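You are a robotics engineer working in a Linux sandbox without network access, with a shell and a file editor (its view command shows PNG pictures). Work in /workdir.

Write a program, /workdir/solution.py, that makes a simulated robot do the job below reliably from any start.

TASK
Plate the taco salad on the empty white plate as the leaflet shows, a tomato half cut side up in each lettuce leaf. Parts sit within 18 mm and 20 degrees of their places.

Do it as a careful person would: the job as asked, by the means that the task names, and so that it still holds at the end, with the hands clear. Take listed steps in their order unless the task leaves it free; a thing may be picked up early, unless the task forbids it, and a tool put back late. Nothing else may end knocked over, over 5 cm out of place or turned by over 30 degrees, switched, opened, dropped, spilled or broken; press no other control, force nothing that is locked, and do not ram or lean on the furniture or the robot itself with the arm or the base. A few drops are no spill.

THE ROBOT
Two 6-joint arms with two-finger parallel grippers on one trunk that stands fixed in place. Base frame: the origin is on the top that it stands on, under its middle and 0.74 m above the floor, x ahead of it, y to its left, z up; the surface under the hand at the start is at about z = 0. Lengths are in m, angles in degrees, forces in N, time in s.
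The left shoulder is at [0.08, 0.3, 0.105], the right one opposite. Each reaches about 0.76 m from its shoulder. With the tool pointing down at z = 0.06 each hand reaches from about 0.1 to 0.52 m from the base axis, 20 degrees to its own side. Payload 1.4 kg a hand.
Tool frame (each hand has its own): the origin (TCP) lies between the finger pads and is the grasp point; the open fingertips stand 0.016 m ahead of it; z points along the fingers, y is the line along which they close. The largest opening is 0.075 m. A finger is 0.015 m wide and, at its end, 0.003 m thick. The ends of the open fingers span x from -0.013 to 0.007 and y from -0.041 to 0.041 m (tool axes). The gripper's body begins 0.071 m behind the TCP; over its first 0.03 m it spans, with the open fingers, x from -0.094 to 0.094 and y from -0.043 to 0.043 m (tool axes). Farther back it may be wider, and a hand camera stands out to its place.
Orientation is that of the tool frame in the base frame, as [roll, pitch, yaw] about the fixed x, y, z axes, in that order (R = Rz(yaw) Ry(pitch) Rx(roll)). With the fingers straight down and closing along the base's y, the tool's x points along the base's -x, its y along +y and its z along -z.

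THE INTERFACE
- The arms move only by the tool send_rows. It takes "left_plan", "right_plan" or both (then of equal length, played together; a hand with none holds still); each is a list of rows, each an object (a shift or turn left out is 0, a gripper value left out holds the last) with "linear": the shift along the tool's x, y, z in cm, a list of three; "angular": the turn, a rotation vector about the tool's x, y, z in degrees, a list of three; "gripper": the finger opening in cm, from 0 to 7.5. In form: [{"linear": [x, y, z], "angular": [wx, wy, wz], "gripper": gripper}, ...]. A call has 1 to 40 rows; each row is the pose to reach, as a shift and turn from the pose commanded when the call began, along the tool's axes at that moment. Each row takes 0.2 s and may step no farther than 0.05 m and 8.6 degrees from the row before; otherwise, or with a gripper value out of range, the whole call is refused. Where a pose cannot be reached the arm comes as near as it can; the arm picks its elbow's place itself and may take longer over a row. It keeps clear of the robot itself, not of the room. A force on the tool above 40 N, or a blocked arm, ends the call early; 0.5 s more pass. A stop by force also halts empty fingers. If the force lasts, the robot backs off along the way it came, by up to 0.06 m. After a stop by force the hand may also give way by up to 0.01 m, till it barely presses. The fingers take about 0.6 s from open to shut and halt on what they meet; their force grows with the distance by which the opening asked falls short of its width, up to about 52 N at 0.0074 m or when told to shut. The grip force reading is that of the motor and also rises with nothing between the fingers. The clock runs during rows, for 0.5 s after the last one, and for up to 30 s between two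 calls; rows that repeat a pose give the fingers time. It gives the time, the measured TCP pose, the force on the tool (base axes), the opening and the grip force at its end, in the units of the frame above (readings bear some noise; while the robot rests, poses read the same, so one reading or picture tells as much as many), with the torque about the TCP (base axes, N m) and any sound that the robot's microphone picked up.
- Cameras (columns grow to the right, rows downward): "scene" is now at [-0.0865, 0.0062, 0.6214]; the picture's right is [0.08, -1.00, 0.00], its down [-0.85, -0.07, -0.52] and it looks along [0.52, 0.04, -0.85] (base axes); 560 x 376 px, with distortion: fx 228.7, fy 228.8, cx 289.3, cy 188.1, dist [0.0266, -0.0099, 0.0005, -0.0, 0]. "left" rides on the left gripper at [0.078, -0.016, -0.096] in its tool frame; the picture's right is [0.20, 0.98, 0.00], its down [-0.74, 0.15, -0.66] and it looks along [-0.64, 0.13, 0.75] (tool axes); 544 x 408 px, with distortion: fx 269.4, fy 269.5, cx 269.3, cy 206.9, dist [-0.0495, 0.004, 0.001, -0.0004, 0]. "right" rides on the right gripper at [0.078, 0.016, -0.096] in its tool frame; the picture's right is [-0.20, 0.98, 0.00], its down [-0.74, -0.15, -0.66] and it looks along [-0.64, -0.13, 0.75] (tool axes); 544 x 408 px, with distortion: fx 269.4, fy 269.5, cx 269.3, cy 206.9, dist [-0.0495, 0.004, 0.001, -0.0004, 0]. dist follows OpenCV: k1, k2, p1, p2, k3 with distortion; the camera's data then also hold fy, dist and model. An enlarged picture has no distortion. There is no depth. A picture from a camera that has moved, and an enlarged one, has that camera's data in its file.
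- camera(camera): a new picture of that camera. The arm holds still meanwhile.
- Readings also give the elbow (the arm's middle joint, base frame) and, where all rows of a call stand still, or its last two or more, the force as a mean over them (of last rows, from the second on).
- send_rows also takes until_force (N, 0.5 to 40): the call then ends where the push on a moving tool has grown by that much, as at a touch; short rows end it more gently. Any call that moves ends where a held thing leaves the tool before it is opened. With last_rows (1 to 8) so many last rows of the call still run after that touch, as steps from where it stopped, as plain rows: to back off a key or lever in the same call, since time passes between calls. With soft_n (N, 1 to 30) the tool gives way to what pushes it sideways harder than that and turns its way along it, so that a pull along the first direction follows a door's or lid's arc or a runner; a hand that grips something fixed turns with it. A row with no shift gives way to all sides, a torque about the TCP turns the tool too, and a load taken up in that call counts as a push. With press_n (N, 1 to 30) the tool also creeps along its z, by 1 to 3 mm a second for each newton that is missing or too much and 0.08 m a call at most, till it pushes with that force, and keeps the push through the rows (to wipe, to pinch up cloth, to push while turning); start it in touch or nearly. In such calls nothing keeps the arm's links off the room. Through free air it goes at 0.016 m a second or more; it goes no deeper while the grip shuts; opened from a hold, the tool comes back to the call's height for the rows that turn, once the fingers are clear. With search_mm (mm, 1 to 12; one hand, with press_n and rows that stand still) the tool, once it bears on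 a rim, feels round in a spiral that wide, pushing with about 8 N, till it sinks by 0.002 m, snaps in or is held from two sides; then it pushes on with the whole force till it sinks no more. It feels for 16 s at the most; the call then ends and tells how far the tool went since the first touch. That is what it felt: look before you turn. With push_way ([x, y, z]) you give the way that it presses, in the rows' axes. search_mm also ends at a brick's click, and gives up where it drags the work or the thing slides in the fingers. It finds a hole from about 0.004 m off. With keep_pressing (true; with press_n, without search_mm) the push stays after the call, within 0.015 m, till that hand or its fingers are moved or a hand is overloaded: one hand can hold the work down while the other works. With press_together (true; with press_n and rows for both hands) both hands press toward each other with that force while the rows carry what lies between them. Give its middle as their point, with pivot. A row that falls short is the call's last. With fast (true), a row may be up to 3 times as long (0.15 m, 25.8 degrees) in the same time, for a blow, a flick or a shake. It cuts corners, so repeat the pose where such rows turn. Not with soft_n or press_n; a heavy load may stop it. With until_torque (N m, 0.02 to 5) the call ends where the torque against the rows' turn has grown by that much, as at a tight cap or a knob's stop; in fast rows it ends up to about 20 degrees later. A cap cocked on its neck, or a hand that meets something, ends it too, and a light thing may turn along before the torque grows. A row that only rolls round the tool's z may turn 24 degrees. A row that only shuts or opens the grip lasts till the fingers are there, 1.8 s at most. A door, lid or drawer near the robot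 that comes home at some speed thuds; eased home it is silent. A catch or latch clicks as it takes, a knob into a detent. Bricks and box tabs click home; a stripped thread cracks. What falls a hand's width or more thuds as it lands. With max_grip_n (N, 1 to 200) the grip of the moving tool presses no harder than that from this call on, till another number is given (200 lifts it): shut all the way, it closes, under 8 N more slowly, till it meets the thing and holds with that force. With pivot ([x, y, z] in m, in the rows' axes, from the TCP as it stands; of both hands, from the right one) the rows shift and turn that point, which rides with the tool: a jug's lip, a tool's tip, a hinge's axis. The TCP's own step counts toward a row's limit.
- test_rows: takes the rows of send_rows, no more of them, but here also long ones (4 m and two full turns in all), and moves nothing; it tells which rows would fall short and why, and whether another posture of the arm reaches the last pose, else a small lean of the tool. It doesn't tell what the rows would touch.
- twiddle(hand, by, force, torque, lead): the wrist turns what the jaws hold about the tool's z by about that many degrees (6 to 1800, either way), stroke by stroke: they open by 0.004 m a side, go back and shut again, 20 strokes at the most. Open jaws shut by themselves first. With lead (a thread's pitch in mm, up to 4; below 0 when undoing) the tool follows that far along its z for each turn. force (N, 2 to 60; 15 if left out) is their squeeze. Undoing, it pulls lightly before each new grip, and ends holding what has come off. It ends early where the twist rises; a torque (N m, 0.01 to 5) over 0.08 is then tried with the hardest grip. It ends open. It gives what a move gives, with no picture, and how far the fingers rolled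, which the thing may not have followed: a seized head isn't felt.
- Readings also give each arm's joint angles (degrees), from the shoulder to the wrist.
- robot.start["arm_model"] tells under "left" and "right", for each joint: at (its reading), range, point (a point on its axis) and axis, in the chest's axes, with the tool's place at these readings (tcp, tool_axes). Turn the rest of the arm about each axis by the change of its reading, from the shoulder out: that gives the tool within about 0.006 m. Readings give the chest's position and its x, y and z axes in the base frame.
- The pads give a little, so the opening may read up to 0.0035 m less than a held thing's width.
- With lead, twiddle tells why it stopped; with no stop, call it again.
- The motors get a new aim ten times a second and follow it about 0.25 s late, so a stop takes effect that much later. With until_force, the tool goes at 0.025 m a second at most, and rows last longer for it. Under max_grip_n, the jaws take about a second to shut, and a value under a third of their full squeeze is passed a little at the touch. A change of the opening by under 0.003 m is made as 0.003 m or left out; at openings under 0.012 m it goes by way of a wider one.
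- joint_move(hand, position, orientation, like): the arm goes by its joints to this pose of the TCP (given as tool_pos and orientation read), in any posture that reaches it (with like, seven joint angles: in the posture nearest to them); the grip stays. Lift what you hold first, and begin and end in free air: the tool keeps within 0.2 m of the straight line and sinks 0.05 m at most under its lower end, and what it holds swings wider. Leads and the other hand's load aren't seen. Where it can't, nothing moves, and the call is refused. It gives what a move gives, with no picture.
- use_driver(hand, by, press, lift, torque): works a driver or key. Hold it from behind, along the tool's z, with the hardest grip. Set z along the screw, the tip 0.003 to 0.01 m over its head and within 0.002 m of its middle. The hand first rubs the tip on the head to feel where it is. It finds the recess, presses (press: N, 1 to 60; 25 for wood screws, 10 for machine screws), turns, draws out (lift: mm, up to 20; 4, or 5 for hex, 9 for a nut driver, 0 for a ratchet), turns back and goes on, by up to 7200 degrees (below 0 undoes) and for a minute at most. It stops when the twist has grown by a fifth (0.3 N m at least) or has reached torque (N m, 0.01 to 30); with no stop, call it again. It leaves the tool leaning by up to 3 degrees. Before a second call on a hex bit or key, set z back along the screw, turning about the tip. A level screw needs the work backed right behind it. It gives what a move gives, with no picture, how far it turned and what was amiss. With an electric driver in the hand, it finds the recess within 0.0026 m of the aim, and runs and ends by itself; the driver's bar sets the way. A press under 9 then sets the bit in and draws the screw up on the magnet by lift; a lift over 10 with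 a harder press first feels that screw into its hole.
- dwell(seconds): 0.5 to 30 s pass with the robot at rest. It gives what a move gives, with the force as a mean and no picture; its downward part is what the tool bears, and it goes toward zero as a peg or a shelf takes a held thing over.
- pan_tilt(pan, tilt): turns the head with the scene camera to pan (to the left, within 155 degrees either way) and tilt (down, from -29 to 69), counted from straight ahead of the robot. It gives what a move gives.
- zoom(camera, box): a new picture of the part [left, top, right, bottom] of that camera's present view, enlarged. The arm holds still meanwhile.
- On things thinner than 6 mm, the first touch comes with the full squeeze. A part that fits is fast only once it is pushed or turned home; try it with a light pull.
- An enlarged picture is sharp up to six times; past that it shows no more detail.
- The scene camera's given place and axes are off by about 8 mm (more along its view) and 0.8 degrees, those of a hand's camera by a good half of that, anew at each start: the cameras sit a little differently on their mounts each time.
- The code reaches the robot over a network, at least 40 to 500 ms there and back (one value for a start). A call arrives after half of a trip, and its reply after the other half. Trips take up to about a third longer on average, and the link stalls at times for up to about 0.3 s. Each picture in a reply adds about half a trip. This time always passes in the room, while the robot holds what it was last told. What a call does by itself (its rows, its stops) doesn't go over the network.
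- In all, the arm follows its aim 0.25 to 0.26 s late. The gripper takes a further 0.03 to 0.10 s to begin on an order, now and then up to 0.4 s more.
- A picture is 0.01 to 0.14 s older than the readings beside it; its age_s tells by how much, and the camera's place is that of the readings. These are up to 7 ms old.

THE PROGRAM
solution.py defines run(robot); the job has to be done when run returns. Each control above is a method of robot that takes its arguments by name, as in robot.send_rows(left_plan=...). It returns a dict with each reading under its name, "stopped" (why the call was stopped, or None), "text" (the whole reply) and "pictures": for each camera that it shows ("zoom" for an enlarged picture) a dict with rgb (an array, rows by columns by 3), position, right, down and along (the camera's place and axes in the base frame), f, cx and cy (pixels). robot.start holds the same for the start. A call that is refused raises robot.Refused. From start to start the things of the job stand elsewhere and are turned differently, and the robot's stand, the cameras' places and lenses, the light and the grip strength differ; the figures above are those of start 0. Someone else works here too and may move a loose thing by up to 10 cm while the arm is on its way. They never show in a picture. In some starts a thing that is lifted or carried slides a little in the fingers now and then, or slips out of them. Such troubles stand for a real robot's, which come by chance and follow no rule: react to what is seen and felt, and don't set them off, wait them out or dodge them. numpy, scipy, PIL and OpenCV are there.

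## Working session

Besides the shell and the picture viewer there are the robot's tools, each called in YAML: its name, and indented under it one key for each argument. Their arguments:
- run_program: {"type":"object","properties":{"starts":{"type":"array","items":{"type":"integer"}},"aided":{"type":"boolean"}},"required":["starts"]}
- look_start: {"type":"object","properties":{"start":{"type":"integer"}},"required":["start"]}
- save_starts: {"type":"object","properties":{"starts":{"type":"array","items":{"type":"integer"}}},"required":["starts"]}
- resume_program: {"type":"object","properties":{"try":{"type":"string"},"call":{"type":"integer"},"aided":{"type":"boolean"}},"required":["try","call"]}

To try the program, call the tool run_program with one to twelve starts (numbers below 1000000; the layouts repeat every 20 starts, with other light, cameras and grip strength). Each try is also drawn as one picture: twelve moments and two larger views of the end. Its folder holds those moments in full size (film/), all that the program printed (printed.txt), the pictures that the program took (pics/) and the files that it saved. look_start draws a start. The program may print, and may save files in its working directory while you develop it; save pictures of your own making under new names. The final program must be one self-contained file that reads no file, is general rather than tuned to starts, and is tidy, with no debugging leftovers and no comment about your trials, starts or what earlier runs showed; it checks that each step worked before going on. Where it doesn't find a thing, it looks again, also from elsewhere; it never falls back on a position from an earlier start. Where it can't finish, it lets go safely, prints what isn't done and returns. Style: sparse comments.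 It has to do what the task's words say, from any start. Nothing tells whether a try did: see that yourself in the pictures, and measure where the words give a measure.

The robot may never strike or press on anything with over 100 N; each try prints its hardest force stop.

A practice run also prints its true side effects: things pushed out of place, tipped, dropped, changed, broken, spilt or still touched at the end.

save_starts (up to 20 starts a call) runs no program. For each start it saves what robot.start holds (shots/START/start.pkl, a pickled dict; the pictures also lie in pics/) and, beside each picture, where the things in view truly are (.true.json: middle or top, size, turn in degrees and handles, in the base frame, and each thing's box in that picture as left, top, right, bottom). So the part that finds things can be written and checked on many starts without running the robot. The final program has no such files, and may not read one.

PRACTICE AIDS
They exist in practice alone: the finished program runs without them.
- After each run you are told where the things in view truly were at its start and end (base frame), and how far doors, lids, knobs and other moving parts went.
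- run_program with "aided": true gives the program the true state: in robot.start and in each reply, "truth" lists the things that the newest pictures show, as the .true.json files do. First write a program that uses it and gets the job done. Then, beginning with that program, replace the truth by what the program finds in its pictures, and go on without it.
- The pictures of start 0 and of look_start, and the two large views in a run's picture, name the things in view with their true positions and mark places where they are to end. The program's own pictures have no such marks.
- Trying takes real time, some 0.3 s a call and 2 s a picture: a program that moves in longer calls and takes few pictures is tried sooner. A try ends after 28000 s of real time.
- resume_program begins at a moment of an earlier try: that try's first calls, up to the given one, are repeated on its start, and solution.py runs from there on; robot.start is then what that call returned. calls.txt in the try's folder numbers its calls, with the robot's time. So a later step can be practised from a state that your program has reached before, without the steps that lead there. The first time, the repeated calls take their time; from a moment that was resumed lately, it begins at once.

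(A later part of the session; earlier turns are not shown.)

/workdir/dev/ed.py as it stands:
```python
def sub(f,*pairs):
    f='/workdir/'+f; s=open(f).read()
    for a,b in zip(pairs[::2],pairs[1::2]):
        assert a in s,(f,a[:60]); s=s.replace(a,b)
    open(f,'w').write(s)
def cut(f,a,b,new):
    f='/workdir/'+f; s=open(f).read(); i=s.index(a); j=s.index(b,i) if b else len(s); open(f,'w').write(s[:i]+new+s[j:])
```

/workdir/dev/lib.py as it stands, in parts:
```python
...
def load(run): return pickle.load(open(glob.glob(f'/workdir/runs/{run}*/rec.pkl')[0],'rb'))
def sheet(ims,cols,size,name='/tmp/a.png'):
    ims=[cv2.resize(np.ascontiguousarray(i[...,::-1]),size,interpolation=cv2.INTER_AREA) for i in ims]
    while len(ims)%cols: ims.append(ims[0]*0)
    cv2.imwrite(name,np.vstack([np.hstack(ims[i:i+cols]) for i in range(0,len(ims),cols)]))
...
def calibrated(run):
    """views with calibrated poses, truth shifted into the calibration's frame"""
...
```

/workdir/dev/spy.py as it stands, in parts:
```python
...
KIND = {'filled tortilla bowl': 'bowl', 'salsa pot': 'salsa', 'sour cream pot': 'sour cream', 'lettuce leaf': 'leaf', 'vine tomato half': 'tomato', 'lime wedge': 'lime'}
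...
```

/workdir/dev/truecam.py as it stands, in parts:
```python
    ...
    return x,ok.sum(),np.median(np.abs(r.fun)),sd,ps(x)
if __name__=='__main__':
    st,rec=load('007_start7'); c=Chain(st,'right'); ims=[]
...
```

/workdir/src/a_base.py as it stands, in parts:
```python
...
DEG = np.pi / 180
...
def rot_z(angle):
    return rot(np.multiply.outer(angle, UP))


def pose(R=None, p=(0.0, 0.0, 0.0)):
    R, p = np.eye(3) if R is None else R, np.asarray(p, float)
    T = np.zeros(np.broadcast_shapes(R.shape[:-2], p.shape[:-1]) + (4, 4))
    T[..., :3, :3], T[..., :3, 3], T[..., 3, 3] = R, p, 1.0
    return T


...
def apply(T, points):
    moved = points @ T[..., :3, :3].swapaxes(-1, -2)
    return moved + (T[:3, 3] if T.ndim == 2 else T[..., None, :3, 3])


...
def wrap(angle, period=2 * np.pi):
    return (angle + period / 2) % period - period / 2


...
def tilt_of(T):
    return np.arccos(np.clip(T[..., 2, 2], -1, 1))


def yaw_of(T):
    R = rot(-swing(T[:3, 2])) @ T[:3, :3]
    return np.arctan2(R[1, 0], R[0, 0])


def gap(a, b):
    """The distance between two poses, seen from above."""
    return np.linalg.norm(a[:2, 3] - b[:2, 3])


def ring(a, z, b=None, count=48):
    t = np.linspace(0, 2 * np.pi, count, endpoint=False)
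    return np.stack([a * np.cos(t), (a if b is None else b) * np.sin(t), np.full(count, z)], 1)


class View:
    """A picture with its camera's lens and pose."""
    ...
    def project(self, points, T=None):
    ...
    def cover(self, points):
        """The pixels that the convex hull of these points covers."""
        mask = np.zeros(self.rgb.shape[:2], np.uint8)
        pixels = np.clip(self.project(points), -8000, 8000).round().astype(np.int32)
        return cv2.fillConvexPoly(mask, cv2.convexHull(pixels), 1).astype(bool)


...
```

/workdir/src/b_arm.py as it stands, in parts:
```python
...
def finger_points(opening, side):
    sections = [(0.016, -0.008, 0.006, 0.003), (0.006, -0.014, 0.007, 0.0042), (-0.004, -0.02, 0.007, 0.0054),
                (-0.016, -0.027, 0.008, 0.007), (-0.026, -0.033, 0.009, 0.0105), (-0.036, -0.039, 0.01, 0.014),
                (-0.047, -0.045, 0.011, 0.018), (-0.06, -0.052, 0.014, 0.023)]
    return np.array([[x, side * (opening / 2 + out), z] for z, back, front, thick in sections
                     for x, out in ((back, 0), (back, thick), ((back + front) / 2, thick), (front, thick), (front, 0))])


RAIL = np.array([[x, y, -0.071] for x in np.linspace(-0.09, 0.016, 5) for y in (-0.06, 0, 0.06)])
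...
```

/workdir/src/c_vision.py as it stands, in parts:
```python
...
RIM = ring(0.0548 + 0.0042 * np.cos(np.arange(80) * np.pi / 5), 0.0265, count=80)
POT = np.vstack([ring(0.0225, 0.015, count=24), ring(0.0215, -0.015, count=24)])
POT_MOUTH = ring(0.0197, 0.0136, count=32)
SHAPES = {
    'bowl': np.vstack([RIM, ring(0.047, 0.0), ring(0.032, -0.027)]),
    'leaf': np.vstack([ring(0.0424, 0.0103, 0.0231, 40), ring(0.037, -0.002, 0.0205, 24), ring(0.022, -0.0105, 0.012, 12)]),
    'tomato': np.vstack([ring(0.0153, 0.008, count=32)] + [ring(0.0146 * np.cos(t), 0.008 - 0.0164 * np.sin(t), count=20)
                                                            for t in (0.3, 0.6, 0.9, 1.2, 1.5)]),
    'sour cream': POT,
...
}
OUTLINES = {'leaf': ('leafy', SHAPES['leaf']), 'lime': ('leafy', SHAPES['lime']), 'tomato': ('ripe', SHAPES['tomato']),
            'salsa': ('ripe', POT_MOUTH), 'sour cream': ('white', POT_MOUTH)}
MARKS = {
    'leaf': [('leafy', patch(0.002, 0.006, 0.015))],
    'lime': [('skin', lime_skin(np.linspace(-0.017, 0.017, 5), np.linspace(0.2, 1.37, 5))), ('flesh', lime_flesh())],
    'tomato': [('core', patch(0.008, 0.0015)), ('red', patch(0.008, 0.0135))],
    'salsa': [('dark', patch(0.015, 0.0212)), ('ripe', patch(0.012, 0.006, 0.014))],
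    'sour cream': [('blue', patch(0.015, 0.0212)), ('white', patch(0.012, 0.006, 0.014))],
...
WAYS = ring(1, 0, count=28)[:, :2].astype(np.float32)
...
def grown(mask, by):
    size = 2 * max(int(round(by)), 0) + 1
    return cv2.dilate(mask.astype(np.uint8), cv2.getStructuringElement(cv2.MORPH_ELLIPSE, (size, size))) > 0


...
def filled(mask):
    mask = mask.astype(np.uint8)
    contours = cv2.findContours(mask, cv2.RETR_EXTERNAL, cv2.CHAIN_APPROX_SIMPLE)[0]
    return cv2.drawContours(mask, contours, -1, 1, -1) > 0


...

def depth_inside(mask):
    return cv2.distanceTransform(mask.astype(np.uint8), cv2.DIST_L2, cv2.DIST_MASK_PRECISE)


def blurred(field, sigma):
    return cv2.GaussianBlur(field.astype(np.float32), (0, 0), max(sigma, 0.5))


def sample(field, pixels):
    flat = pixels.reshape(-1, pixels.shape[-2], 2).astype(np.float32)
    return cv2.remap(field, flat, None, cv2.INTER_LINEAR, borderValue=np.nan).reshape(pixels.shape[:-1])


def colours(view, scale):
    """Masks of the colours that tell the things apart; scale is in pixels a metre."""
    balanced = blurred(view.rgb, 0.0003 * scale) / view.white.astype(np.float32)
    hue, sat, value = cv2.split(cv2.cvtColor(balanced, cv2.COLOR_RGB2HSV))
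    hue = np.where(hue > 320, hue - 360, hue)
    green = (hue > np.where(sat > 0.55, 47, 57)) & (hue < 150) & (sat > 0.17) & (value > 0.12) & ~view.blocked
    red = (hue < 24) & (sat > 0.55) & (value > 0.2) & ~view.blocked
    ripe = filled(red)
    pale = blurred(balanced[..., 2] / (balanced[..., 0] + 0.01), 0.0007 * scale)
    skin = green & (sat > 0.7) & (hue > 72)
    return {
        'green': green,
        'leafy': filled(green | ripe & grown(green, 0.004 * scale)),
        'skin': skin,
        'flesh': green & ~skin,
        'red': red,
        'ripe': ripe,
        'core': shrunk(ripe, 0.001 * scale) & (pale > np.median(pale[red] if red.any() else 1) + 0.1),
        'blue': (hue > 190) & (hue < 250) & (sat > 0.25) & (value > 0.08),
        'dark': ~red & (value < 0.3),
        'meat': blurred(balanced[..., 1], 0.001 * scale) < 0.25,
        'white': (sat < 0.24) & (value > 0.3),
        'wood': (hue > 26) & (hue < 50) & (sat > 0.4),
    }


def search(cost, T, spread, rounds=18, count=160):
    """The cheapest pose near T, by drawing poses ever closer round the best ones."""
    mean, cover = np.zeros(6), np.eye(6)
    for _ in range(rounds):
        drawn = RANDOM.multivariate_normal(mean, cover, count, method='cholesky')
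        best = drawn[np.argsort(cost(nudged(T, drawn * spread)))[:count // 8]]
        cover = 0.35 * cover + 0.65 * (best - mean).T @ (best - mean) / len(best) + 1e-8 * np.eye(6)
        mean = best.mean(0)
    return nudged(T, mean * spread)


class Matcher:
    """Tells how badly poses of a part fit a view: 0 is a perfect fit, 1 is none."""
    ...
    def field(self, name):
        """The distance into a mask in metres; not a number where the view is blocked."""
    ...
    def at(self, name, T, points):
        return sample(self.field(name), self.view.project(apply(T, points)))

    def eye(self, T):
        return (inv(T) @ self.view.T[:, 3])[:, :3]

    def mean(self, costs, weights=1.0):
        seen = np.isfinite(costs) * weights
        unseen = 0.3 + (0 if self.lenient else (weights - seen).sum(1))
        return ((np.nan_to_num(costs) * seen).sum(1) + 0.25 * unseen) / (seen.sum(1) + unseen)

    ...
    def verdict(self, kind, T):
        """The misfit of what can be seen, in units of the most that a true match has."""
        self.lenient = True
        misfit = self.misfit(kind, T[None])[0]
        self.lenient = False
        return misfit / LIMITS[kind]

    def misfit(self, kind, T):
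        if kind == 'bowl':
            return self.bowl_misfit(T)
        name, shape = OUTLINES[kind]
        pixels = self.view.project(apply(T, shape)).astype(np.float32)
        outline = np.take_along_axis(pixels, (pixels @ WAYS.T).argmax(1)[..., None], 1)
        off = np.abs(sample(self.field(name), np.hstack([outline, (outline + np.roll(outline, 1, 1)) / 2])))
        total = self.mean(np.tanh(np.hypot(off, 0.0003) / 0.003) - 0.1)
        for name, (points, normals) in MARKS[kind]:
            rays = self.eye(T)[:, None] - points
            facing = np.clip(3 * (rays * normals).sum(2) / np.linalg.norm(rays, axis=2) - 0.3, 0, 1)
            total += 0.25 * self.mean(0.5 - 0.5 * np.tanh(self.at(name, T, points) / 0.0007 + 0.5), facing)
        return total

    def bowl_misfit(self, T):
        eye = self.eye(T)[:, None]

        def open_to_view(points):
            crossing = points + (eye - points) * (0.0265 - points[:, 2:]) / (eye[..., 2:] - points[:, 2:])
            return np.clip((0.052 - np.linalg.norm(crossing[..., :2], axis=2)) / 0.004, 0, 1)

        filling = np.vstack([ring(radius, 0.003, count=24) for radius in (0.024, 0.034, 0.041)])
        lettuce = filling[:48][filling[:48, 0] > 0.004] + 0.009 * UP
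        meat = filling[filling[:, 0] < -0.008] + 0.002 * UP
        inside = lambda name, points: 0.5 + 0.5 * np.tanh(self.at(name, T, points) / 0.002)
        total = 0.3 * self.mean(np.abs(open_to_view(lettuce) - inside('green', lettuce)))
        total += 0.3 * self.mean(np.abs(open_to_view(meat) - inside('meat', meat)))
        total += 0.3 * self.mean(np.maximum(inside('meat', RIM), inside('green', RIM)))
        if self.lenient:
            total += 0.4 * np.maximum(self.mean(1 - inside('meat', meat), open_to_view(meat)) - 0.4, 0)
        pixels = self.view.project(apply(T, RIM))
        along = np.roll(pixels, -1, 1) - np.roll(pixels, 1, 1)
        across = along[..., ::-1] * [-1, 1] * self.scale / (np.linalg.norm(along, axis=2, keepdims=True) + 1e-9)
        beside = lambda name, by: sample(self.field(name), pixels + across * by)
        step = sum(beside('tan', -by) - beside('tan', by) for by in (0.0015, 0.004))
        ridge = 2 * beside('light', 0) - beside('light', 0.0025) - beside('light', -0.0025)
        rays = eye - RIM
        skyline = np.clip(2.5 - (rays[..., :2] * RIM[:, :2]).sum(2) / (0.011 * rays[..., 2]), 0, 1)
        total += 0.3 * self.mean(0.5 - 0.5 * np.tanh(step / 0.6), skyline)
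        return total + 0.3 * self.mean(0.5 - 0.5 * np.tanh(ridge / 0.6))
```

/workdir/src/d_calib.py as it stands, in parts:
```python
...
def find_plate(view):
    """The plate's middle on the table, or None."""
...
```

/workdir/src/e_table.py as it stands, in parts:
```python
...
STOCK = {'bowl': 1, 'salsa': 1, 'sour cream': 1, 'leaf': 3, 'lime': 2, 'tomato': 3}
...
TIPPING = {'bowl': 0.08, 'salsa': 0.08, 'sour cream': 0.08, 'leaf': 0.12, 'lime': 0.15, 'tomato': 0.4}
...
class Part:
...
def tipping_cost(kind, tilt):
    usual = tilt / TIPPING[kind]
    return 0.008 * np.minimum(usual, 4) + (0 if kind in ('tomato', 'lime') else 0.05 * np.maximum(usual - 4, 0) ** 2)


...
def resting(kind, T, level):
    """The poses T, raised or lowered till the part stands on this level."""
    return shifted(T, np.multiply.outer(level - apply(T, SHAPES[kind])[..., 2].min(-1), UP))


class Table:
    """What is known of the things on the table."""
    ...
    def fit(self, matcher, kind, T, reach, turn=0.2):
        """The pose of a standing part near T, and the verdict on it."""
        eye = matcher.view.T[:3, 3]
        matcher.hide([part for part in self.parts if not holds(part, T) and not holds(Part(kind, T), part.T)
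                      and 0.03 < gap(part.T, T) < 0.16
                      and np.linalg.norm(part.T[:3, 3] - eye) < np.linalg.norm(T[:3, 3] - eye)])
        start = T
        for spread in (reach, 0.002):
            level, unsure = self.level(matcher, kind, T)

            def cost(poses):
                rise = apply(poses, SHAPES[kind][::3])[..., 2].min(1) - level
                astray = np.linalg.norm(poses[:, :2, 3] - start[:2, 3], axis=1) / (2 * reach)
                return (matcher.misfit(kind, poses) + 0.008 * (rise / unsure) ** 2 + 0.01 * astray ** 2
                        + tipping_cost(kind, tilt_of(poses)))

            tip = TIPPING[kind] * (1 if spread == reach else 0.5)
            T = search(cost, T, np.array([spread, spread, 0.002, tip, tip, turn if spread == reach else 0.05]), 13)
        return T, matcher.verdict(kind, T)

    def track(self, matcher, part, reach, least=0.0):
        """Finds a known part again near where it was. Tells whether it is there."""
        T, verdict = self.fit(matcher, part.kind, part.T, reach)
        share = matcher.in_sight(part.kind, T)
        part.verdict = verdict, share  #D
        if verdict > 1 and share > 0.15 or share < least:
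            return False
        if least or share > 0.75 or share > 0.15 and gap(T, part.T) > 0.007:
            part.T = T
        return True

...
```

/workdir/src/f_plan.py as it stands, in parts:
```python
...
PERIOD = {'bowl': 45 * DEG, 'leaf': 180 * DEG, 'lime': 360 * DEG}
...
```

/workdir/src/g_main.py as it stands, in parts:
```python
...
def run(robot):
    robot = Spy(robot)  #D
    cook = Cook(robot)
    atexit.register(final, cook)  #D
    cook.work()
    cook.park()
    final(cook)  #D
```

View /workdir/runs/010_start0/film.png

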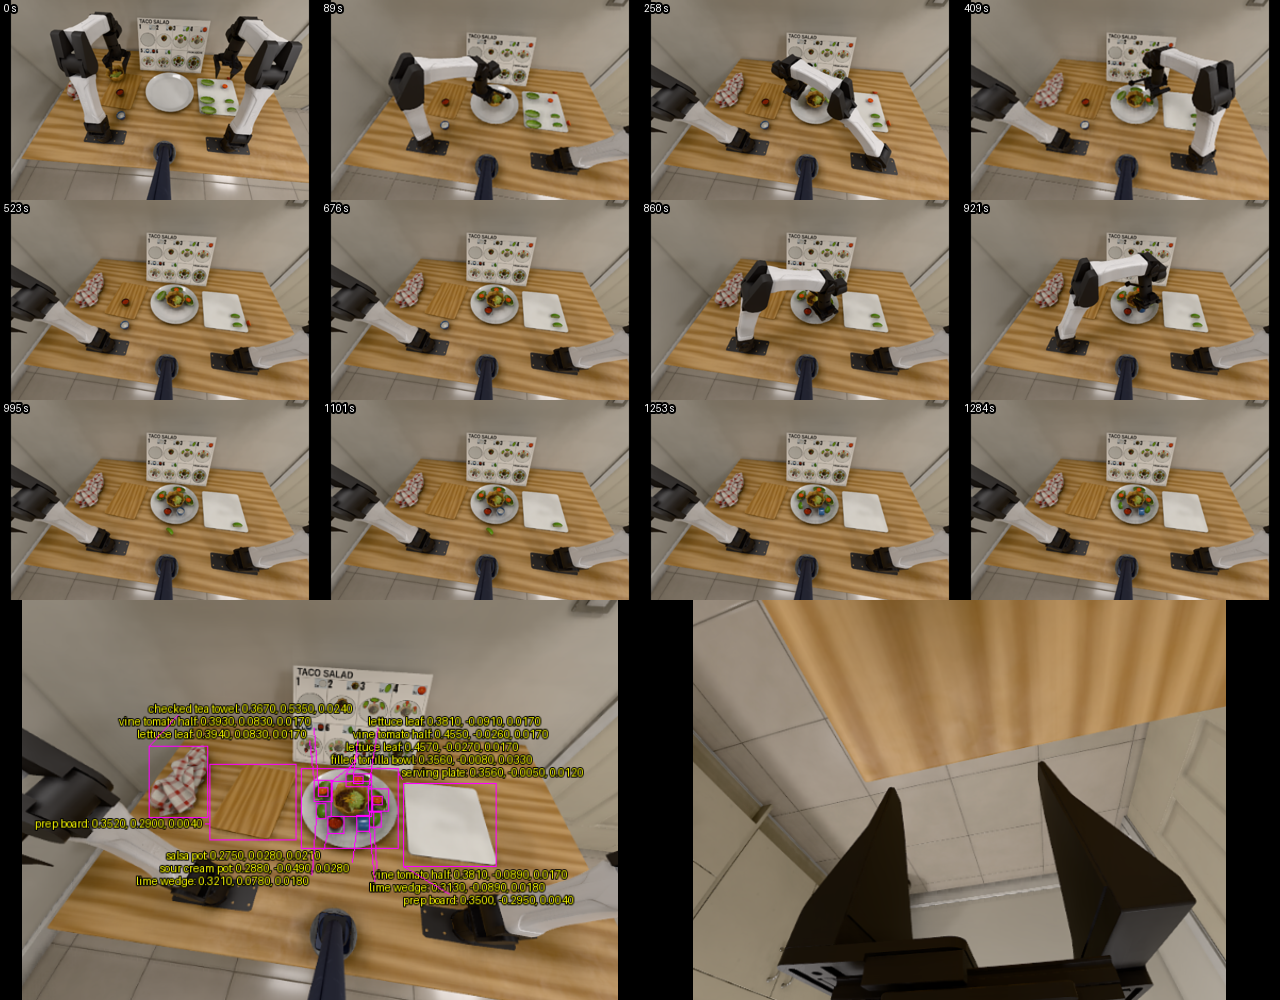

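```bash
cd /workdir/runs/010_start0; ls; grep -v -E '^  (miss|at|then|carry|rim|grasp tilt)' printed.txt | cut -c1-150 | sed -n '131,200p' | grep -v -E 'SURVEY|shut'
cat > /workdir/dev/t_views.py <<'E'
from lib import *
def views(run):
    out=pickle.load(open(glob.glob(f'/workdir/runs/{run}*/views.pkl')[0],'rb'))
    for r in out:
        v=View.__new__(View); v.__dict__.update(r['view']); r['view']=v
    return out
def crop(v,kind,Ts,txt,mask=None,S=240):
    px=v.project(Part(kind,Ts[0]).points); c=px.mean(0); r=max(np.ptp(px,axis=0).max()*0.8,10); k=S/2/r
    A=np.array([[k,0,S/2-c[0]*k],[0,k,S/2-c[1]*k]])
    im=cv2.warpAffine(np.ascontiguousarray(v.rgb),A,(S,S)); im=(255*(im/255)**.75).astype(np.uint8)
    if mask is not None:
        m=cv2.warpAffine(mask.astype(np.uint8)*255,A,(S,S))>127
        cv2.drawContours(im,cv2.findContours(m.astype(np.uint8),cv2.RETR_LIST,cv2.CHAIN_APPROX_NONE)[0],-1,(255,255,0),1)
    for T,col in zip(Ts,[(255,0,255),(0,255,255)]):
        sh=RIM if kind=='bowl' else OUTLINES[kind][1]
        p=(v.project(apply(T,sh))@A[:,:2].T+A[:,2]).astype(np.int32)
        cv2.polylines(im,[p if kind=='bowl' else cv2.convexHull(p)],True,col,1)
    cv2.putText(im,txt,(2,12),0,.45,(255,255,255),1); return im
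if __name__=='__main__':
    V=views(sys.argv[1]); ims=[]
    for i,r in enumerate(V):
        if (r['label'] in sys.argv[2].split(',') or str(i) in sys.argv[2].split(',')) and (len(sys.argv)<4 or r['kind'][:4] in sys.argv[3]):
            M=Matcher(r['view'],r['T'][:3,3])
            ims.append(crop(r['view'],r['kind'],[r['T'],r['before']],f"{i} {r['label']} n{r['n']} {r['side'][0]}",M.masks[OUTLINES[r['kind']][0]] if r['kind']!='bowl' else None))
    sheet(ims[:24],6,(240,240))
E
cd /workdir/dev; python t_views.py 010 hand
```

```text
calls.pkl
calls.txt
film
film.png
pics
printed.txt
solution.py
views.pkl
  in hand 0.54 [-1.8 -0.7  3.3] [ 2.3 -3.2 -1.5] 0.0445 | err [-2.1 -0.9 -9.6] yaw -76 ttilt 25 z 0.061
  set down 0.7 tilt 16.0 lean 0 off [0. 0. 0.]
  put True (0.99 1.00) [-4.  13.  -7.9] yaw 40 tilt 13 | err [-6.5 -4.9 -7.9] yaw 61 ttilt 0 z 0.015
  lost tomato [ 366.3 -170.8   16.7] (2.84 1.00)
  lost leaf [ 367.5 -169.8   17.7] (4.77 1.00)
  lost salsa [ 252.1 -223.3   22.4] (4.63 1.00)
  lost bowl [ 331.5 -257.7   33. ] (1.24 1.00)
  lost leaf [ 355.3 -340.5   17.2] (4.73 0.68)
  lost tomato [ 358.6 -338.8   16.6] (2.84 1.00)
  lost leaf [ 401.8 -275.1   20.7] (4.77 1.00)
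  lost tomato [ 428.8 -255.5   17.4] (2.84 1.00)
options ('tomato', 0) [(0.4, 'l', False), (0.4, 'r', False)]
  hover tomato True (0.04 1.00) shift [-1.3  0.7  1.7] z 7.0 tilt 3 | err [-3.4  7.4 -1.6] yaw -51 ttilt 0 z 0.017
the fingers missed the tomato; trying again
options ('sour cream', -156) [(0.9, 'l', False), (1.0, 'r', False)]
  hover sour cream True (0.33 1.00) shift [-1.2 -1.3 -0. ] z -1.6 tilt 13 | err [-6.6  3.6  2.8] yaw 50 ttilt 0 z 0.015
  set down 0.2 tilt 11.0 lean 0 off [0. 0. 0.]
  in hand 0.4 [10.1  0.2 11.8] [-2.6 42.4  1.3] 0.0439 | err [  2.8   9.3 -12.7] yaw 56 ttilt 12 z 0.052
  set down 7.8 tilt 52.0 lean 0 off [ 0.  0. -0.]
  in hand 0.6 [ 0.4  0.4 -0.1] [ 0.7  0.1 -1.1] 0.0439 | err [ -3.5   1.8 -14.9] yaw 63 ttilt 54 z 0.099
  set down 5.7 tilt 52.0 lean 0 off [ 0.  0. -0.]
  put True (0.39 1.00) [ 0.1 -6.1  7. ] yaw -38 tilt 19 | err [-21.7   6.8   7. ] yaw 82 ttilt 0 z 0.021
options ('sour cream', -156) [(0.4, 'l', False), (2.3, 'r', False)]
  hover sour cream True (0.89 0.62) shift [ 0.5 -6.1 -1.5] z 6.2 tilt 7 | err [-10.2   0.2   2.8] yaw -61 ttilt 0 z 0.021
  set down 0.0 tilt 4.0 lean 0 off [0. 0. 0.]
  in hand 0.79 [11.5 -0.4  1.6] [-5.7 26.2  1.8] 0.0428 | err [-0.5  7.3  1. ] yaw -63 ttilt 7 z 0.087
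  set down 2.1 tilt 28.0 lean 0 off [0. 0. 0.]
  in hand 0.5 [-1.3 -0.  -0.6] [ 0.3 21.2 -0.3] 0.0428 | err [-0.8  7.4 -1.2] yaw -65 ttilt 21 z 0.091
  set down 7.2 tilt 48.0 lean 0 off [0. 0. 0.]
  in hand 0.54 [ 4.9 -0.1 11.9] [12.8  6.  -7.1] 0.0426 | err [ -3.1   0.6 -13. ] yaw -75 ttilt 44 z 0.086
  set down 6.1 tilt 53.0 lean 0 off [ 0.  0. -0.]
  put True (0.39 1.00) [ 0.7 -8.1  6.6] yaw -60 tilt 19 | err [-21.1   0.9   6.6] yaw -57 ttilt 0 z 0.021
options ('lime', -115) [(1002.1, 'l', False), (1002.1, 'r', False), (1002.2, 'l', False), (1002.2, 'r', False), (1008.1, 'l', True), (9.3, 'r', True)]
  hover lime True (0.18 1.00) shift [-0.9 -7.3  0.6] z 5.8 tilt 7 | err [-3.  -2.4  1.1] yaw 2 ttilt 0 z 0.019
  set down 1.1 tilt 0.0 lean 0 off [ 0. -0.  0.]
  in hand 0.17 [ 0.3 -0.4  1.3] [ 0.8 -3.5  1.5] 0.0407 | err [-8.8  3.4  2.7] yaw 0 ttilt 6 z 0.048
  set down 1.2 tilt 3.0 lean 0 off [ 0. -0.  0.]
  put True (0.21 1.00) [-1.6  0.   2.1] yaw 77 tilt 3 | err [-5.2 -0.8  2.1] yaw 3 ttilt 0 z 0.012
options ('tomato', 68) [(3.3, 'l', False), (3.9, 'r', False)]
  hover tomato True (0.05 1.00) shift [-1.7  0.2  0.4] z 8.7 tilt 1 | err [-6.4  6.4  0.1] yaw 2 ttilt 0 z 0.017
  set down 1.5 tilt 10.0 lean 10 off [0.  0.  0.1]
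  in hand 0.78 [-6.1  0.7  3.5] [4.3 1.9 1. ] 0.0281 | err [-9.9 -1.1 -1.7] yaw 4 ttilt 10 z 0.046
  set down 3.1 tilt 8.0 lean 10 off [0.  0.  0.1]
  put False (1.70 1.00) [-0.5  2.   0. ] yaw 30 tilt 0 | err [-10.8   2.3  -0.6] yaw 7 ttilt 13 z 0.018
options ('tomato', 68) [(6.1, 'l', False), (6.8, 'r', False)]
  hover tomato True (0.08 1.00) shift [-2.  -1.9  0.5] z 9.4 tilt 12 | err [-6.1  3.9 -0.2] yaw -6 ttilt 13 z 0.018
  hover tomato True (0.22 1.00) shift [-3.5 -0.1 -0.7] z 8.5 tilt 18 | err [-9.6  3.9 -0.9] yaw -11 ttilt 13 z 0.018
  set down 1.8 tilt 16.0 lean 10 off [0.  0.  0.1]
  in hand 0.52 [-2.   1.2  0.9] [-1.4 27.8  3.3] 0.0273 | err [-8.5  1.9 -1.8] yaw -10 ttilt 7 z 0.05
  set down 8.5 tilt 29.0 lean 20 off [0.  0.  0.3]
  put True (0.65 1.00) [-3.4 -3.1 -0.9] yaw 31 tilt 39 | err [-8.8  1.1 -0.6] yaw -17 ttilt 0 z 0.017
options ('lime', 115) [(1001.3, 'l', False), (1.8, 'r', False), (1003.5, 'l', False), (3.5, 'r', False)]
  hover lime True (0.09 1.00) shift [-5.  -3.   1.7] z 1.3 tilt 5 | err [-8.2  1.2  2.3] yaw 3 ttilt 0 z 0.012
  set down 0.5 tilt 6.0 lean 4 off [0.  0.  0.9]
  in hand 0.18 [-1.  -2.6  1.7] [-5.5 -0.9 -4.1] 0.0414 | err [-5.8  6.5 -0.6] yaw 7 ttilt 1 z 0.065
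```

View /tmp/a.png

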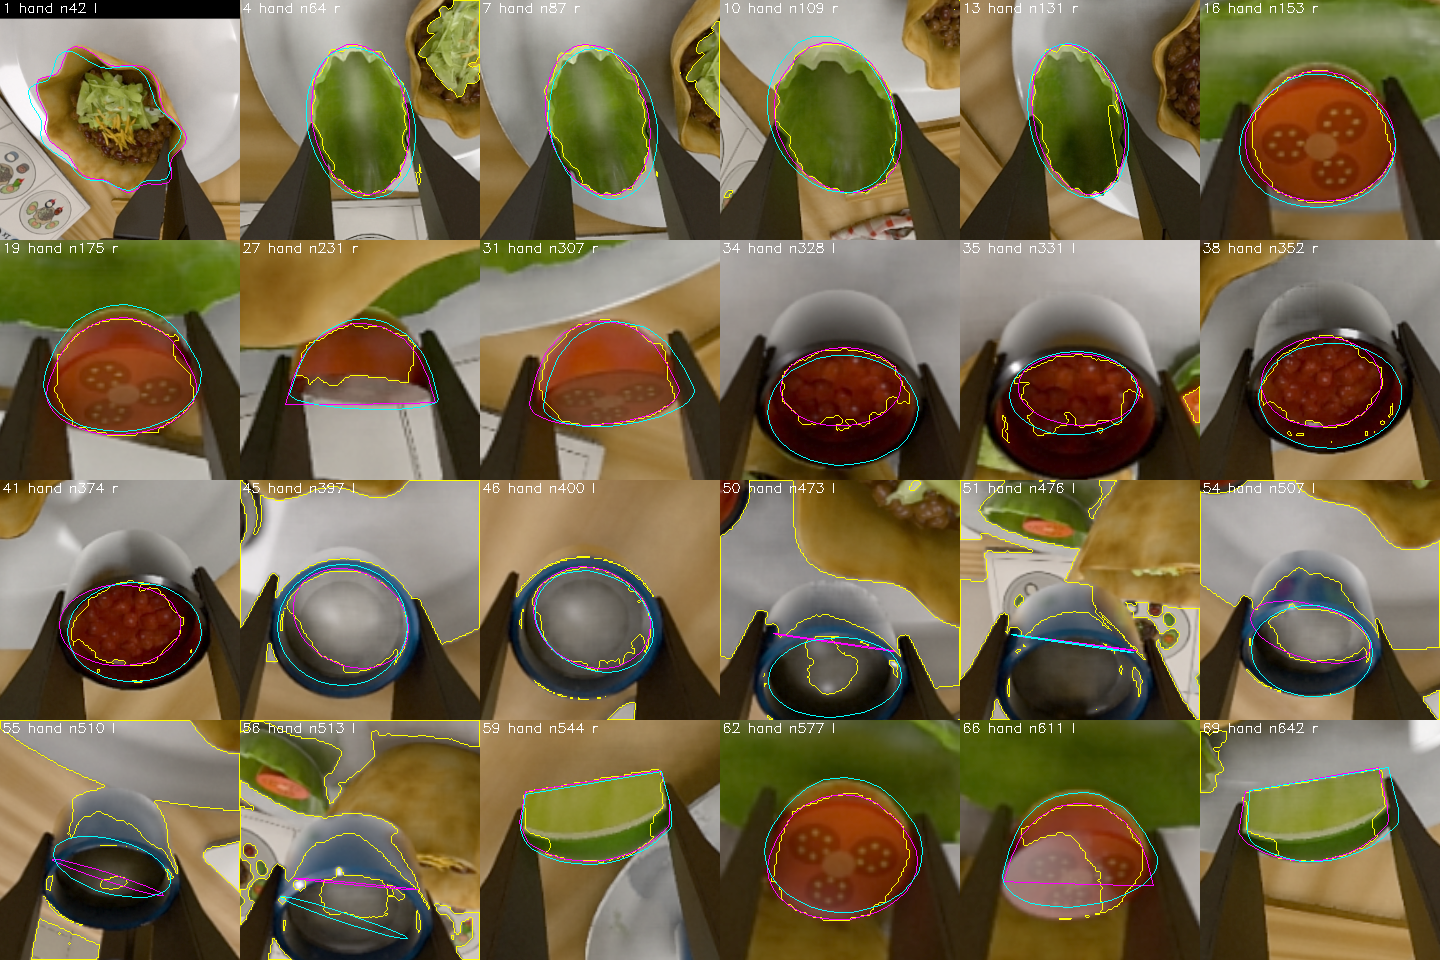

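```bash
cd /workdir/dev; cat > /tmp/e.py <<'E'
import sys; sys.path.insert(0,'/workdir/dev')
from ed import *
sub('src/c_vision.py',
"POT_MOUTH = ring(0.0197, 0.0136, count=32)\n","POT_LIPS = ring(0.0225, 0.015, count=32), ring(0.0197, 0.0148, count=32)\n",
"""OUTLINES = {'leaf': ('leafy', SHAPES['leaf']), 'lime': ('leafy', SHAPES['lime']), 'tomato': ('ripe', SHAPES['tomato']),
            'salsa': ('ripe', POT_MOUTH), 'sour cream': ('white', POT_MOUTH)}
""","""OUTLINES = {'leaf': 'leafy', 'lime': 'leafy', 'tomato': 'ripe'}
LIPS = {'salsa': ('dark', 'ripe'), 'sour cream': ('blue', 'blue')}
""",
"""    red = (hue < 24) & (sat > 0.55) & (value > 0.2) & ~view.blocked
    ripe = filled(red)
""","""    red = (hue < 24) & (sat > 0.55) & (value > 0.2) & ~view.blocked
    ripe = filled(touching(red | (hue < 19) & (sat > 0.24) & (value > 0.2) & ~view.blocked, red))
""",
"'dark': ~red & (value < 0.3),","'dark': (balanced[..., 1] < 0.16) | ripe,\n        'black': ~red & (value < 0.3),",
"'salsa': [('dark', patch","'salsa': [('black', patch",
"def depth_inside(mask):","""def touching(mask, seeds):
    labels = cv2.connectedComponents(mask.astype(np.uint8))[1]
    return np.isin(labels, labels[seeds & mask])


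def depth_inside(mask):""")
cut('src/c_vision.py',"        name, shape = OUTLINES[kind]","        for name, (points, normals) in MARKS","""        off = self.lip_offsets(kind, T) if kind in LIPS else self.outline_offsets(kind, T)
        total = self.mean(np.tanh(np.hypot(off, 0.0003) / 0.003) - 0.1)
""")
sub('src/c_vision.py',"    def bowl_misfit(self, T):",'''    def outline_offsets(self, kind, T):
        pixels = self.view.project(apply(T, SHAPES[kind])).astype(np.float32)
        outline = np.take_along_axis(pixels, (pixels @ WAYS.T).argmax(1)[..., None], 1)
        return sample(self.field(OUTLINES[kind]), np.hstack([outline, (outline + np.roll(outline, 1, 1)) / 2]))

    def lip_offsets(self, kind, T):
        """A pot's lip shows its outer edge on the far side and its inner edge on the near side."""
        outer, inner = (self.at(name, T, points) for name, points in zip(LIPS[kind], POT_LIPS))
        towards = self.eye(T)[:, :2] / np.linalg.norm(self.eye(T)[:, :2], axis=1, keepdims=True)
        return np.where(towards @ POT_LIPS[0][:, :2].T > 0.007, inner, outer)

    def bowl_misfit(self, T):''')
cut('src/e_table.py',"        start = T\n        for spread in","    def track(","""        start = T

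        def cost(poses):
            rise = apply(poses, SHAPES[kind][::3])[..., 2].min(1) - level
            astray = np.linalg.norm(poses[:, :2, 3] - start[:2, 3], axis=1) / (2 * reach)
            return (matcher.misfit(kind, poses) + 0.02 * (rise / unsure) ** 2 + 0.01 * astray ** 2
                    + tipping_cost(kind, tilt_of(poses)))

        tip = TIPPING[kind]
        level, unsure = self.level(matcher, kind, T)
        T = search(cost, T, [reach, reach, 0.002, tip, tip, turn], 12)
        level, unsure = self.level(matcher, kind, T)
        tipped = search(cost, T, [0.002, 0.002, 0.002, tip / 2, tip / 2, 0.05], 10)
        upright = search(cost, resting(kind, levelled(tipped), level), [0.003, 0.003, 0.002, 0, 0, 0.08], 9)
        costs = cost(np.array([upright, tipped]))
        self.gain = costs[0] - costs[1], tilt_of(tipped)  #D
        T = upright if costs[0] < costs[1] + 0.06 else tipped
        return T, matcher.verdict(kind, T)

""")
sub('src/a_base.py',"def gap(a, b):","def levelled(T):\n    return pose(rot_z(yaw_of(T)), T[:3, 3])\n\n\ndef gap(a, b):")
sub('src/c_vision.py',"mean, cover = np.zeros(6), np.eye(6)","mean, cover, spread = np.zeros(6), np.eye(6), np.array(spread)")
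sub('dev/t_views.py',"sh=RIM if kind=='bowl' else OUTLINES[kind][1]","sh=RIM if kind=='bowl' else POT_LIPS[0] if kind in LIPS else SHAPES[kind]",
"M.masks[OUTLINES[r['kind']][0]] if r['kind']!='bowl' else None","mask_of(M,r['kind'])",
"def crop(","def mask_of(M,k): return None if k=='bowl' else M.masks[OUTLINES[k] if k in OUTLINES else LIPS[k][0]]\ndef crop(")
E
python /tmp/e.py
cat > t_refit.py <<'E'
from t_views import *
V=views(sys.argv[1]); ims=[]; tb=Table(None); tb.plate=np.array([.353,.001,0])
for i,r in enumerate(V):
    k=r['kind']
    if r['label']=='hand' or k[:4] not in sys.argv[2]: continue
    t=min([t for t in r['truth'] if KIND.get(t['name'])==k],key=lambda t:np.linalg.norm(t['centre']-r['T'][:3,3]))
    tb.parts=[Part('leaf',r['T'])] if k=='tomato' and gap(r['T'],pose(p=tb.plate))<.13 else []
    M=Matcher(r['view'],r['T'][:3,3]); T,ver=tb.fit(M,k,r['before'] if r['label']=='hover' else levelled(r['T']),.008)
    print(i,r['label'],k[:4],r['side'][0],'v %.2f'%ver,'err',(T[:3,3]-t['centre'])*1e3,'was',(r['T'][:3,3]-t['centre'])*1e3,'tilt %.0f/%s'%(tilt_of(T)/DEG,t['tilt']),'gain %.2f %.0f'%(tb.gain[0],tb.gain[1]/DEG))
    ims.append(crop(r['view'],k,[T],f"{i} {r['label']} {ver:.2f}",mask_of(M,k),200))
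sheet(ims[:32],8,(200,200))
E
python t_refit.py 010 sals,sour,toma
```

```text
15 hover toma r v 0.13 err [-2.1 -1.   1.8] was [-1.  -0.8  0.2] tilt 0/0 gain 0.03 8
17 put toma r v 0.11 err [-3.   3.8 -0.9] was [-3.   3.7 -1.2] tilt 12/9 gain 0.07 12
18 hover toma r v 0.13 err [-3.7  4.8  0.4] was [-4.4  5.8 -0.3] tilt 0/9 gain 0.04 8
20 put toma r v 0.14 err [-2.6  3.7 -1.1] was [-2.6  3.4 -1.7] tilt 17/9 gain 0.11 17
21 hover toma r v 0.55 err [-3.7  7.   0.6] was [-2.2  5.9 -1.1] tilt 0/9 gain 0.03 10
22 hover toma r v 0.52 err [-3.6  7.   0.5] was [-3.6  2.9 -1.6] tilt 0/9 gain 0.04 9
23 hover toma r v 0.69 err [-5.1 -0.1 -0.8] was [-3.6  2.9 -1.6] tilt 14/9 gain 0.12 14
24 hover toma r v 0.55 err [-3.7  6.9  0.6] was [-1.8  2.1 -1.1] tilt 0/9 gain 0.04 10
25 hover toma r v 0.73 err [-4.3 -0.7 -1. ] was [-1.8  2.1 -1.1] tilt 15/9 gain 0.09 15
26 hover toma r v 0.28 err [-1.6 -2.6  0.3] was [-1.  -2.7 -0.4] tilt 44/44 gain 0.46 44
28 put toma r v 1.74 err [-7.8  5.9  2.1] was [-6.  10.5  0.4] tilt 64/0 gain 0.22 64
30 hover toma r v 0.15 err [-6.4 -4.2  1. ] was [-6.6 -4.6  0.4] tilt 44/47 gain 0.36 44
32 put toma r v 0.42 err [-9.7  7.  -0.6] was [-10.1   5.9   0.1] tilt 0/0 gain 0.03 7
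33 hover sals l v 0.24 err [-9.2  7.2 -4.7] was [-10.7   4.5   1.8] tilt 0/0 gain 0.00 2
36 put sals l v 0.62 err [-4.5  0.8 -0.3] was [-9.4  3.6  1.6] tilt 0/0 gain 0.00 1
37 hover sals r v 0.38 err [-10.2   7.5  -1.5] was [-9.4  6.7  1.5] tilt 0/0 gain 0.02 3
39 put sals r v 0.80 err [-5.1  2.6  3.2] was [-6.   5.3  1.9] tilt 14/0 gain 0.10 14
40 hover sals r v 0.85 err [-6.5  6.8  2.8] was [-8.8  7.3  1.4] tilt 10/0 gain 0.10 10
42 put sals r v 0.66 err [-8.3  7.  -2.3] was [-6.9  4.6  2.1] tilt 0/0 gain 0.05 7
43 hover sour l v 0.07 err [-12.3   1.7  -0.6] was [-12.2   0.3   3.6] tilt 0/0 gain 0.01 2
44 hover sour l v 0.05 err [-11.5   2.6  -0.4] was [-11.5   2.9   0.5] tilt 0/0 gain 0.00 1
47 put sour l v 1.83 err [-12.6   6.5   5.8] was [-6.5 -4.9 -7.9] tilt 20/0 gain 0.20 20
48 hover toma l v 0.05 err [-4.   6.6  0.1] was [-3.4  7.4 -1.6] tilt 0/0 gain 0.01 3
49 hover sour l v 0.06 err [-6.9 -1.5  1.8] was [-6.6  3.6  2.8] tilt 0/0 gain 0.00 1
52 put sour l v 0.75 err [ 3.1 -0.4 -0.5] was [-21.7   6.8   7. ] tilt 0/0 gain 0.00 1
53 hover sour l v 1.34 err [-9.3  2.1  0.2] was [-10.2   0.2   2.8] tilt 0/0 gain 0.03 5
57 put sour l v 0.82 err [ 2.7  1.4 -0.4] was [-21.1   0.9   6.6] tilt 0/0 gain 0.00 1
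61 hover toma l v 0.06 err [-6.4  6.5  0. ] was [-6.4  6.4  0.1] tilt 0/0 gain 0.00 1
63 put toma l v 0.61 err [-8.6  5.6 -0.6] was [-10.8   2.3  -0.6] tilt 13/13 gain 0.07 13
64 hover toma l v 0.09 err [-6.   3.9 -0.4] was [-6.1  3.9 -0.2] tilt 12/13 gain 0.07 12
65 hover toma l v 0.25 err [-9.5  4.  -0.7] was [-9.6  3.9 -0.9] tilt 18/13 gain 0.11 18
67 put toma l v 0.52 err [-8.9  0.4 -0.1] was [-8.8  1.1 -0.6] tilt 15/0 gain 0.08 15
```

View /tmp/a.png

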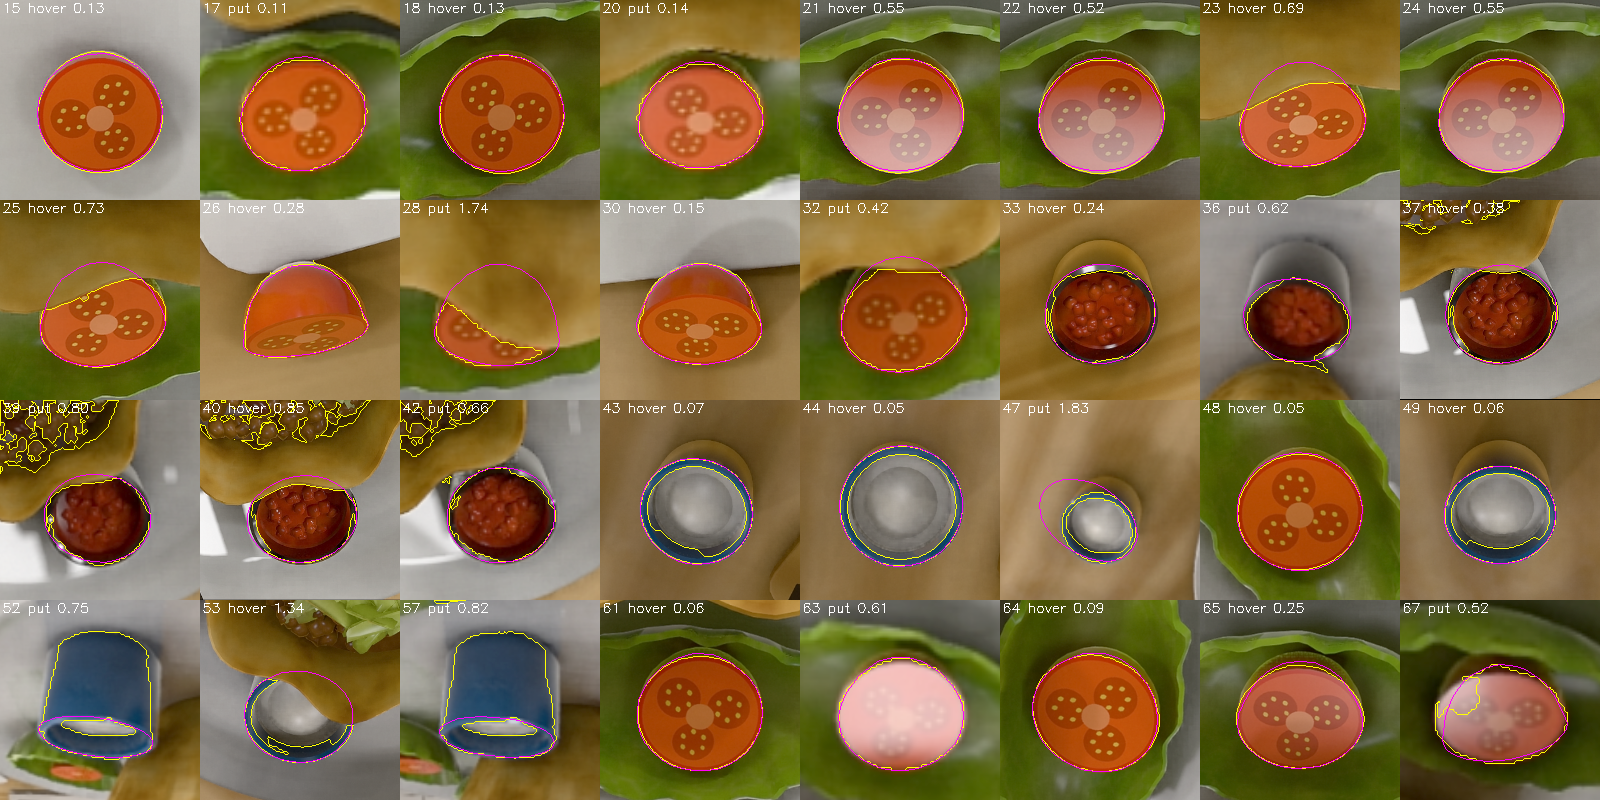

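```bash
cd /workdir/dev; cat > t_fit.py <<'E'
from t_views import *
from multiprocessing import Pool
def one(run):
    st,rec=calibrated(run); tb=Table(None); tb.plate=find_plate(rec[0]['view']); out=[]
    g=(tb.plate-st['truth'][0]['centre'])*[1,1,0]
    for i,r in enumerate(rec):
        k=KIND.get(r['what']) or (KIND.get(r['t']['name']) if r.get('t') and r['what'] not in('all','calib','gripper') else None)
        if not k or k[:4] not in sys.argv[1]: continue
        v=r['view']; t=r['t']
        if r['cam']!='scene':
            own=v.cover(apply(v.tool,RAIL))|v.cover(apply(v.tool,finger_points(.075,1)))|v.cover(apply(v.tool,finger_points(.075,-1)))
            v.blocked=grown(grown(own,v.focal[0]/40)&((blurred(v.rgb,.8)/v.white).max(2)<.3),v.focal[0]/130)
        c=np.array(t['centre'])+g; M=Matcher(v,c); tb.parts=[]
        T,ver=tb.fit(M,k,pose(rot_z(t['yaw']*DEG),c),.01,.1)
        if k=='tomato' or t['tilt']>5: T,ver=tb.fit(M,k,T,.004,.1)
        out.append((k,r['cam']=='scene',(T[:3,3]-c)*1e3,tilt_of(T)/DEG,t['tilt'],ver,tb.gain,wrap(yaw_of(T)/DEG-t['yaw'],180),crop(v,k,[T],f"{run[9:]}/{i} {ver:.2f} {tilt_of(T)/DEG:.0f}/{t['tilt']}",mask_of(M,k),200)))
    return out
cv2.setNumThreads(1)
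R=sum(Pool(2).map(one,RUNS),[]); ims=[]
for k in STOCK:
  for sc in (True,False):
    X=[x for x in R if x[0]==k and x[1]==sc]
    if not X: continue
    z=np.array([x[2][2] for x in X]); v=np.array([x[5] for x in X])
    print(k,'head' if sc else 'hand',len(X),'z',np.percentile(z,[10,50,90]),'v',np.percentile(v,[50,90,100])*100,'yaw',np.percentile([x[7] for x in X],[10,50,90]).round() if k in PERIOD else '','tilts',' '.join('%.0f/%d'%(x[3],x[4]) for x in X if abs(x[3]-x[4])>6))
    ims+=[x[-1] for x in sorted(X,key=lambda x:-x[5])[:2]]
sheet(ims,8,(200,200))
E
time OMP_NUM_THREADS=1 OPENBLAS_NUM_THREADS=1 python t_fit.py bowl,sals,sour,leaf,lime,toma
```

```text
bowl head 10 z [-5.9 -3.4  2.7] v [56.3 65.1 75.6] yaw [-1.  0.  1.] tilts 
bowl hand 20 z [-2.6 -1.7  0.3] v [39.8 55.4 67. ] yaw [-2.  0.  1.] tilts 0/12 0/11 0/11
salsa head 10 z [-5.5  1.7  3.6] v [41.8 67.4 79.4] yaw  tilts 
salsa hand 20 z [-4.4 -3.1  0.2] v [ 43.7 125.  125. ] yaw  tilts 0/17 0/12
sour cream head 8 z [-5.7 -4.6  1.6] v [12.1 21.6 22.6] yaw  tilts 
sour cream hand 16 z [-4.4 -2.5 -0.3] v [ 7.5 13.9 30.9] yaw  tilts 0/14 8/14
leaf head 30 z [-5.7  0.   1.5] v [57.8 72.5 83.6] yaw [-2. -0.  1.] tilts 8/0 7/0 7/0 19/12
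leaf hand 60 z [-2.9 -0.1  1.2] v [ 52.9  65.2 228.7] yaw [-6. -0.  2.] tilts 18/0 17/0 0/25 0/25 12/0 0/12 12/0
lime head 20 z [-0.2  0.1  0.3] v [24.1 29.9 33.9] yaw [-1. -0.  1.] tilts 
lime hand 38 z [-1.1 -0.3  0.6] v [ 25.   57.6 187.5] yaw [-9.  0.  2.] tilts 
tomato head 30 z [-1.3  0.9  2.3] v [25.2 49.7 69.9] yaw  tilts 51/44 58/47 9/0 10/0 10/0 11/0 49/38 58/51 0/17 62/54
tomato hand 58 z [-1.   1.5  3.1] v [ 11.8 104.2 104.2] yaw  tilts 0/44 20/26 0/25 0/25 44/51 0/51 29/38 30/38 177/54 0/54
real	0m35.488s
user	0m58.815s
sys	0m0.827s
```

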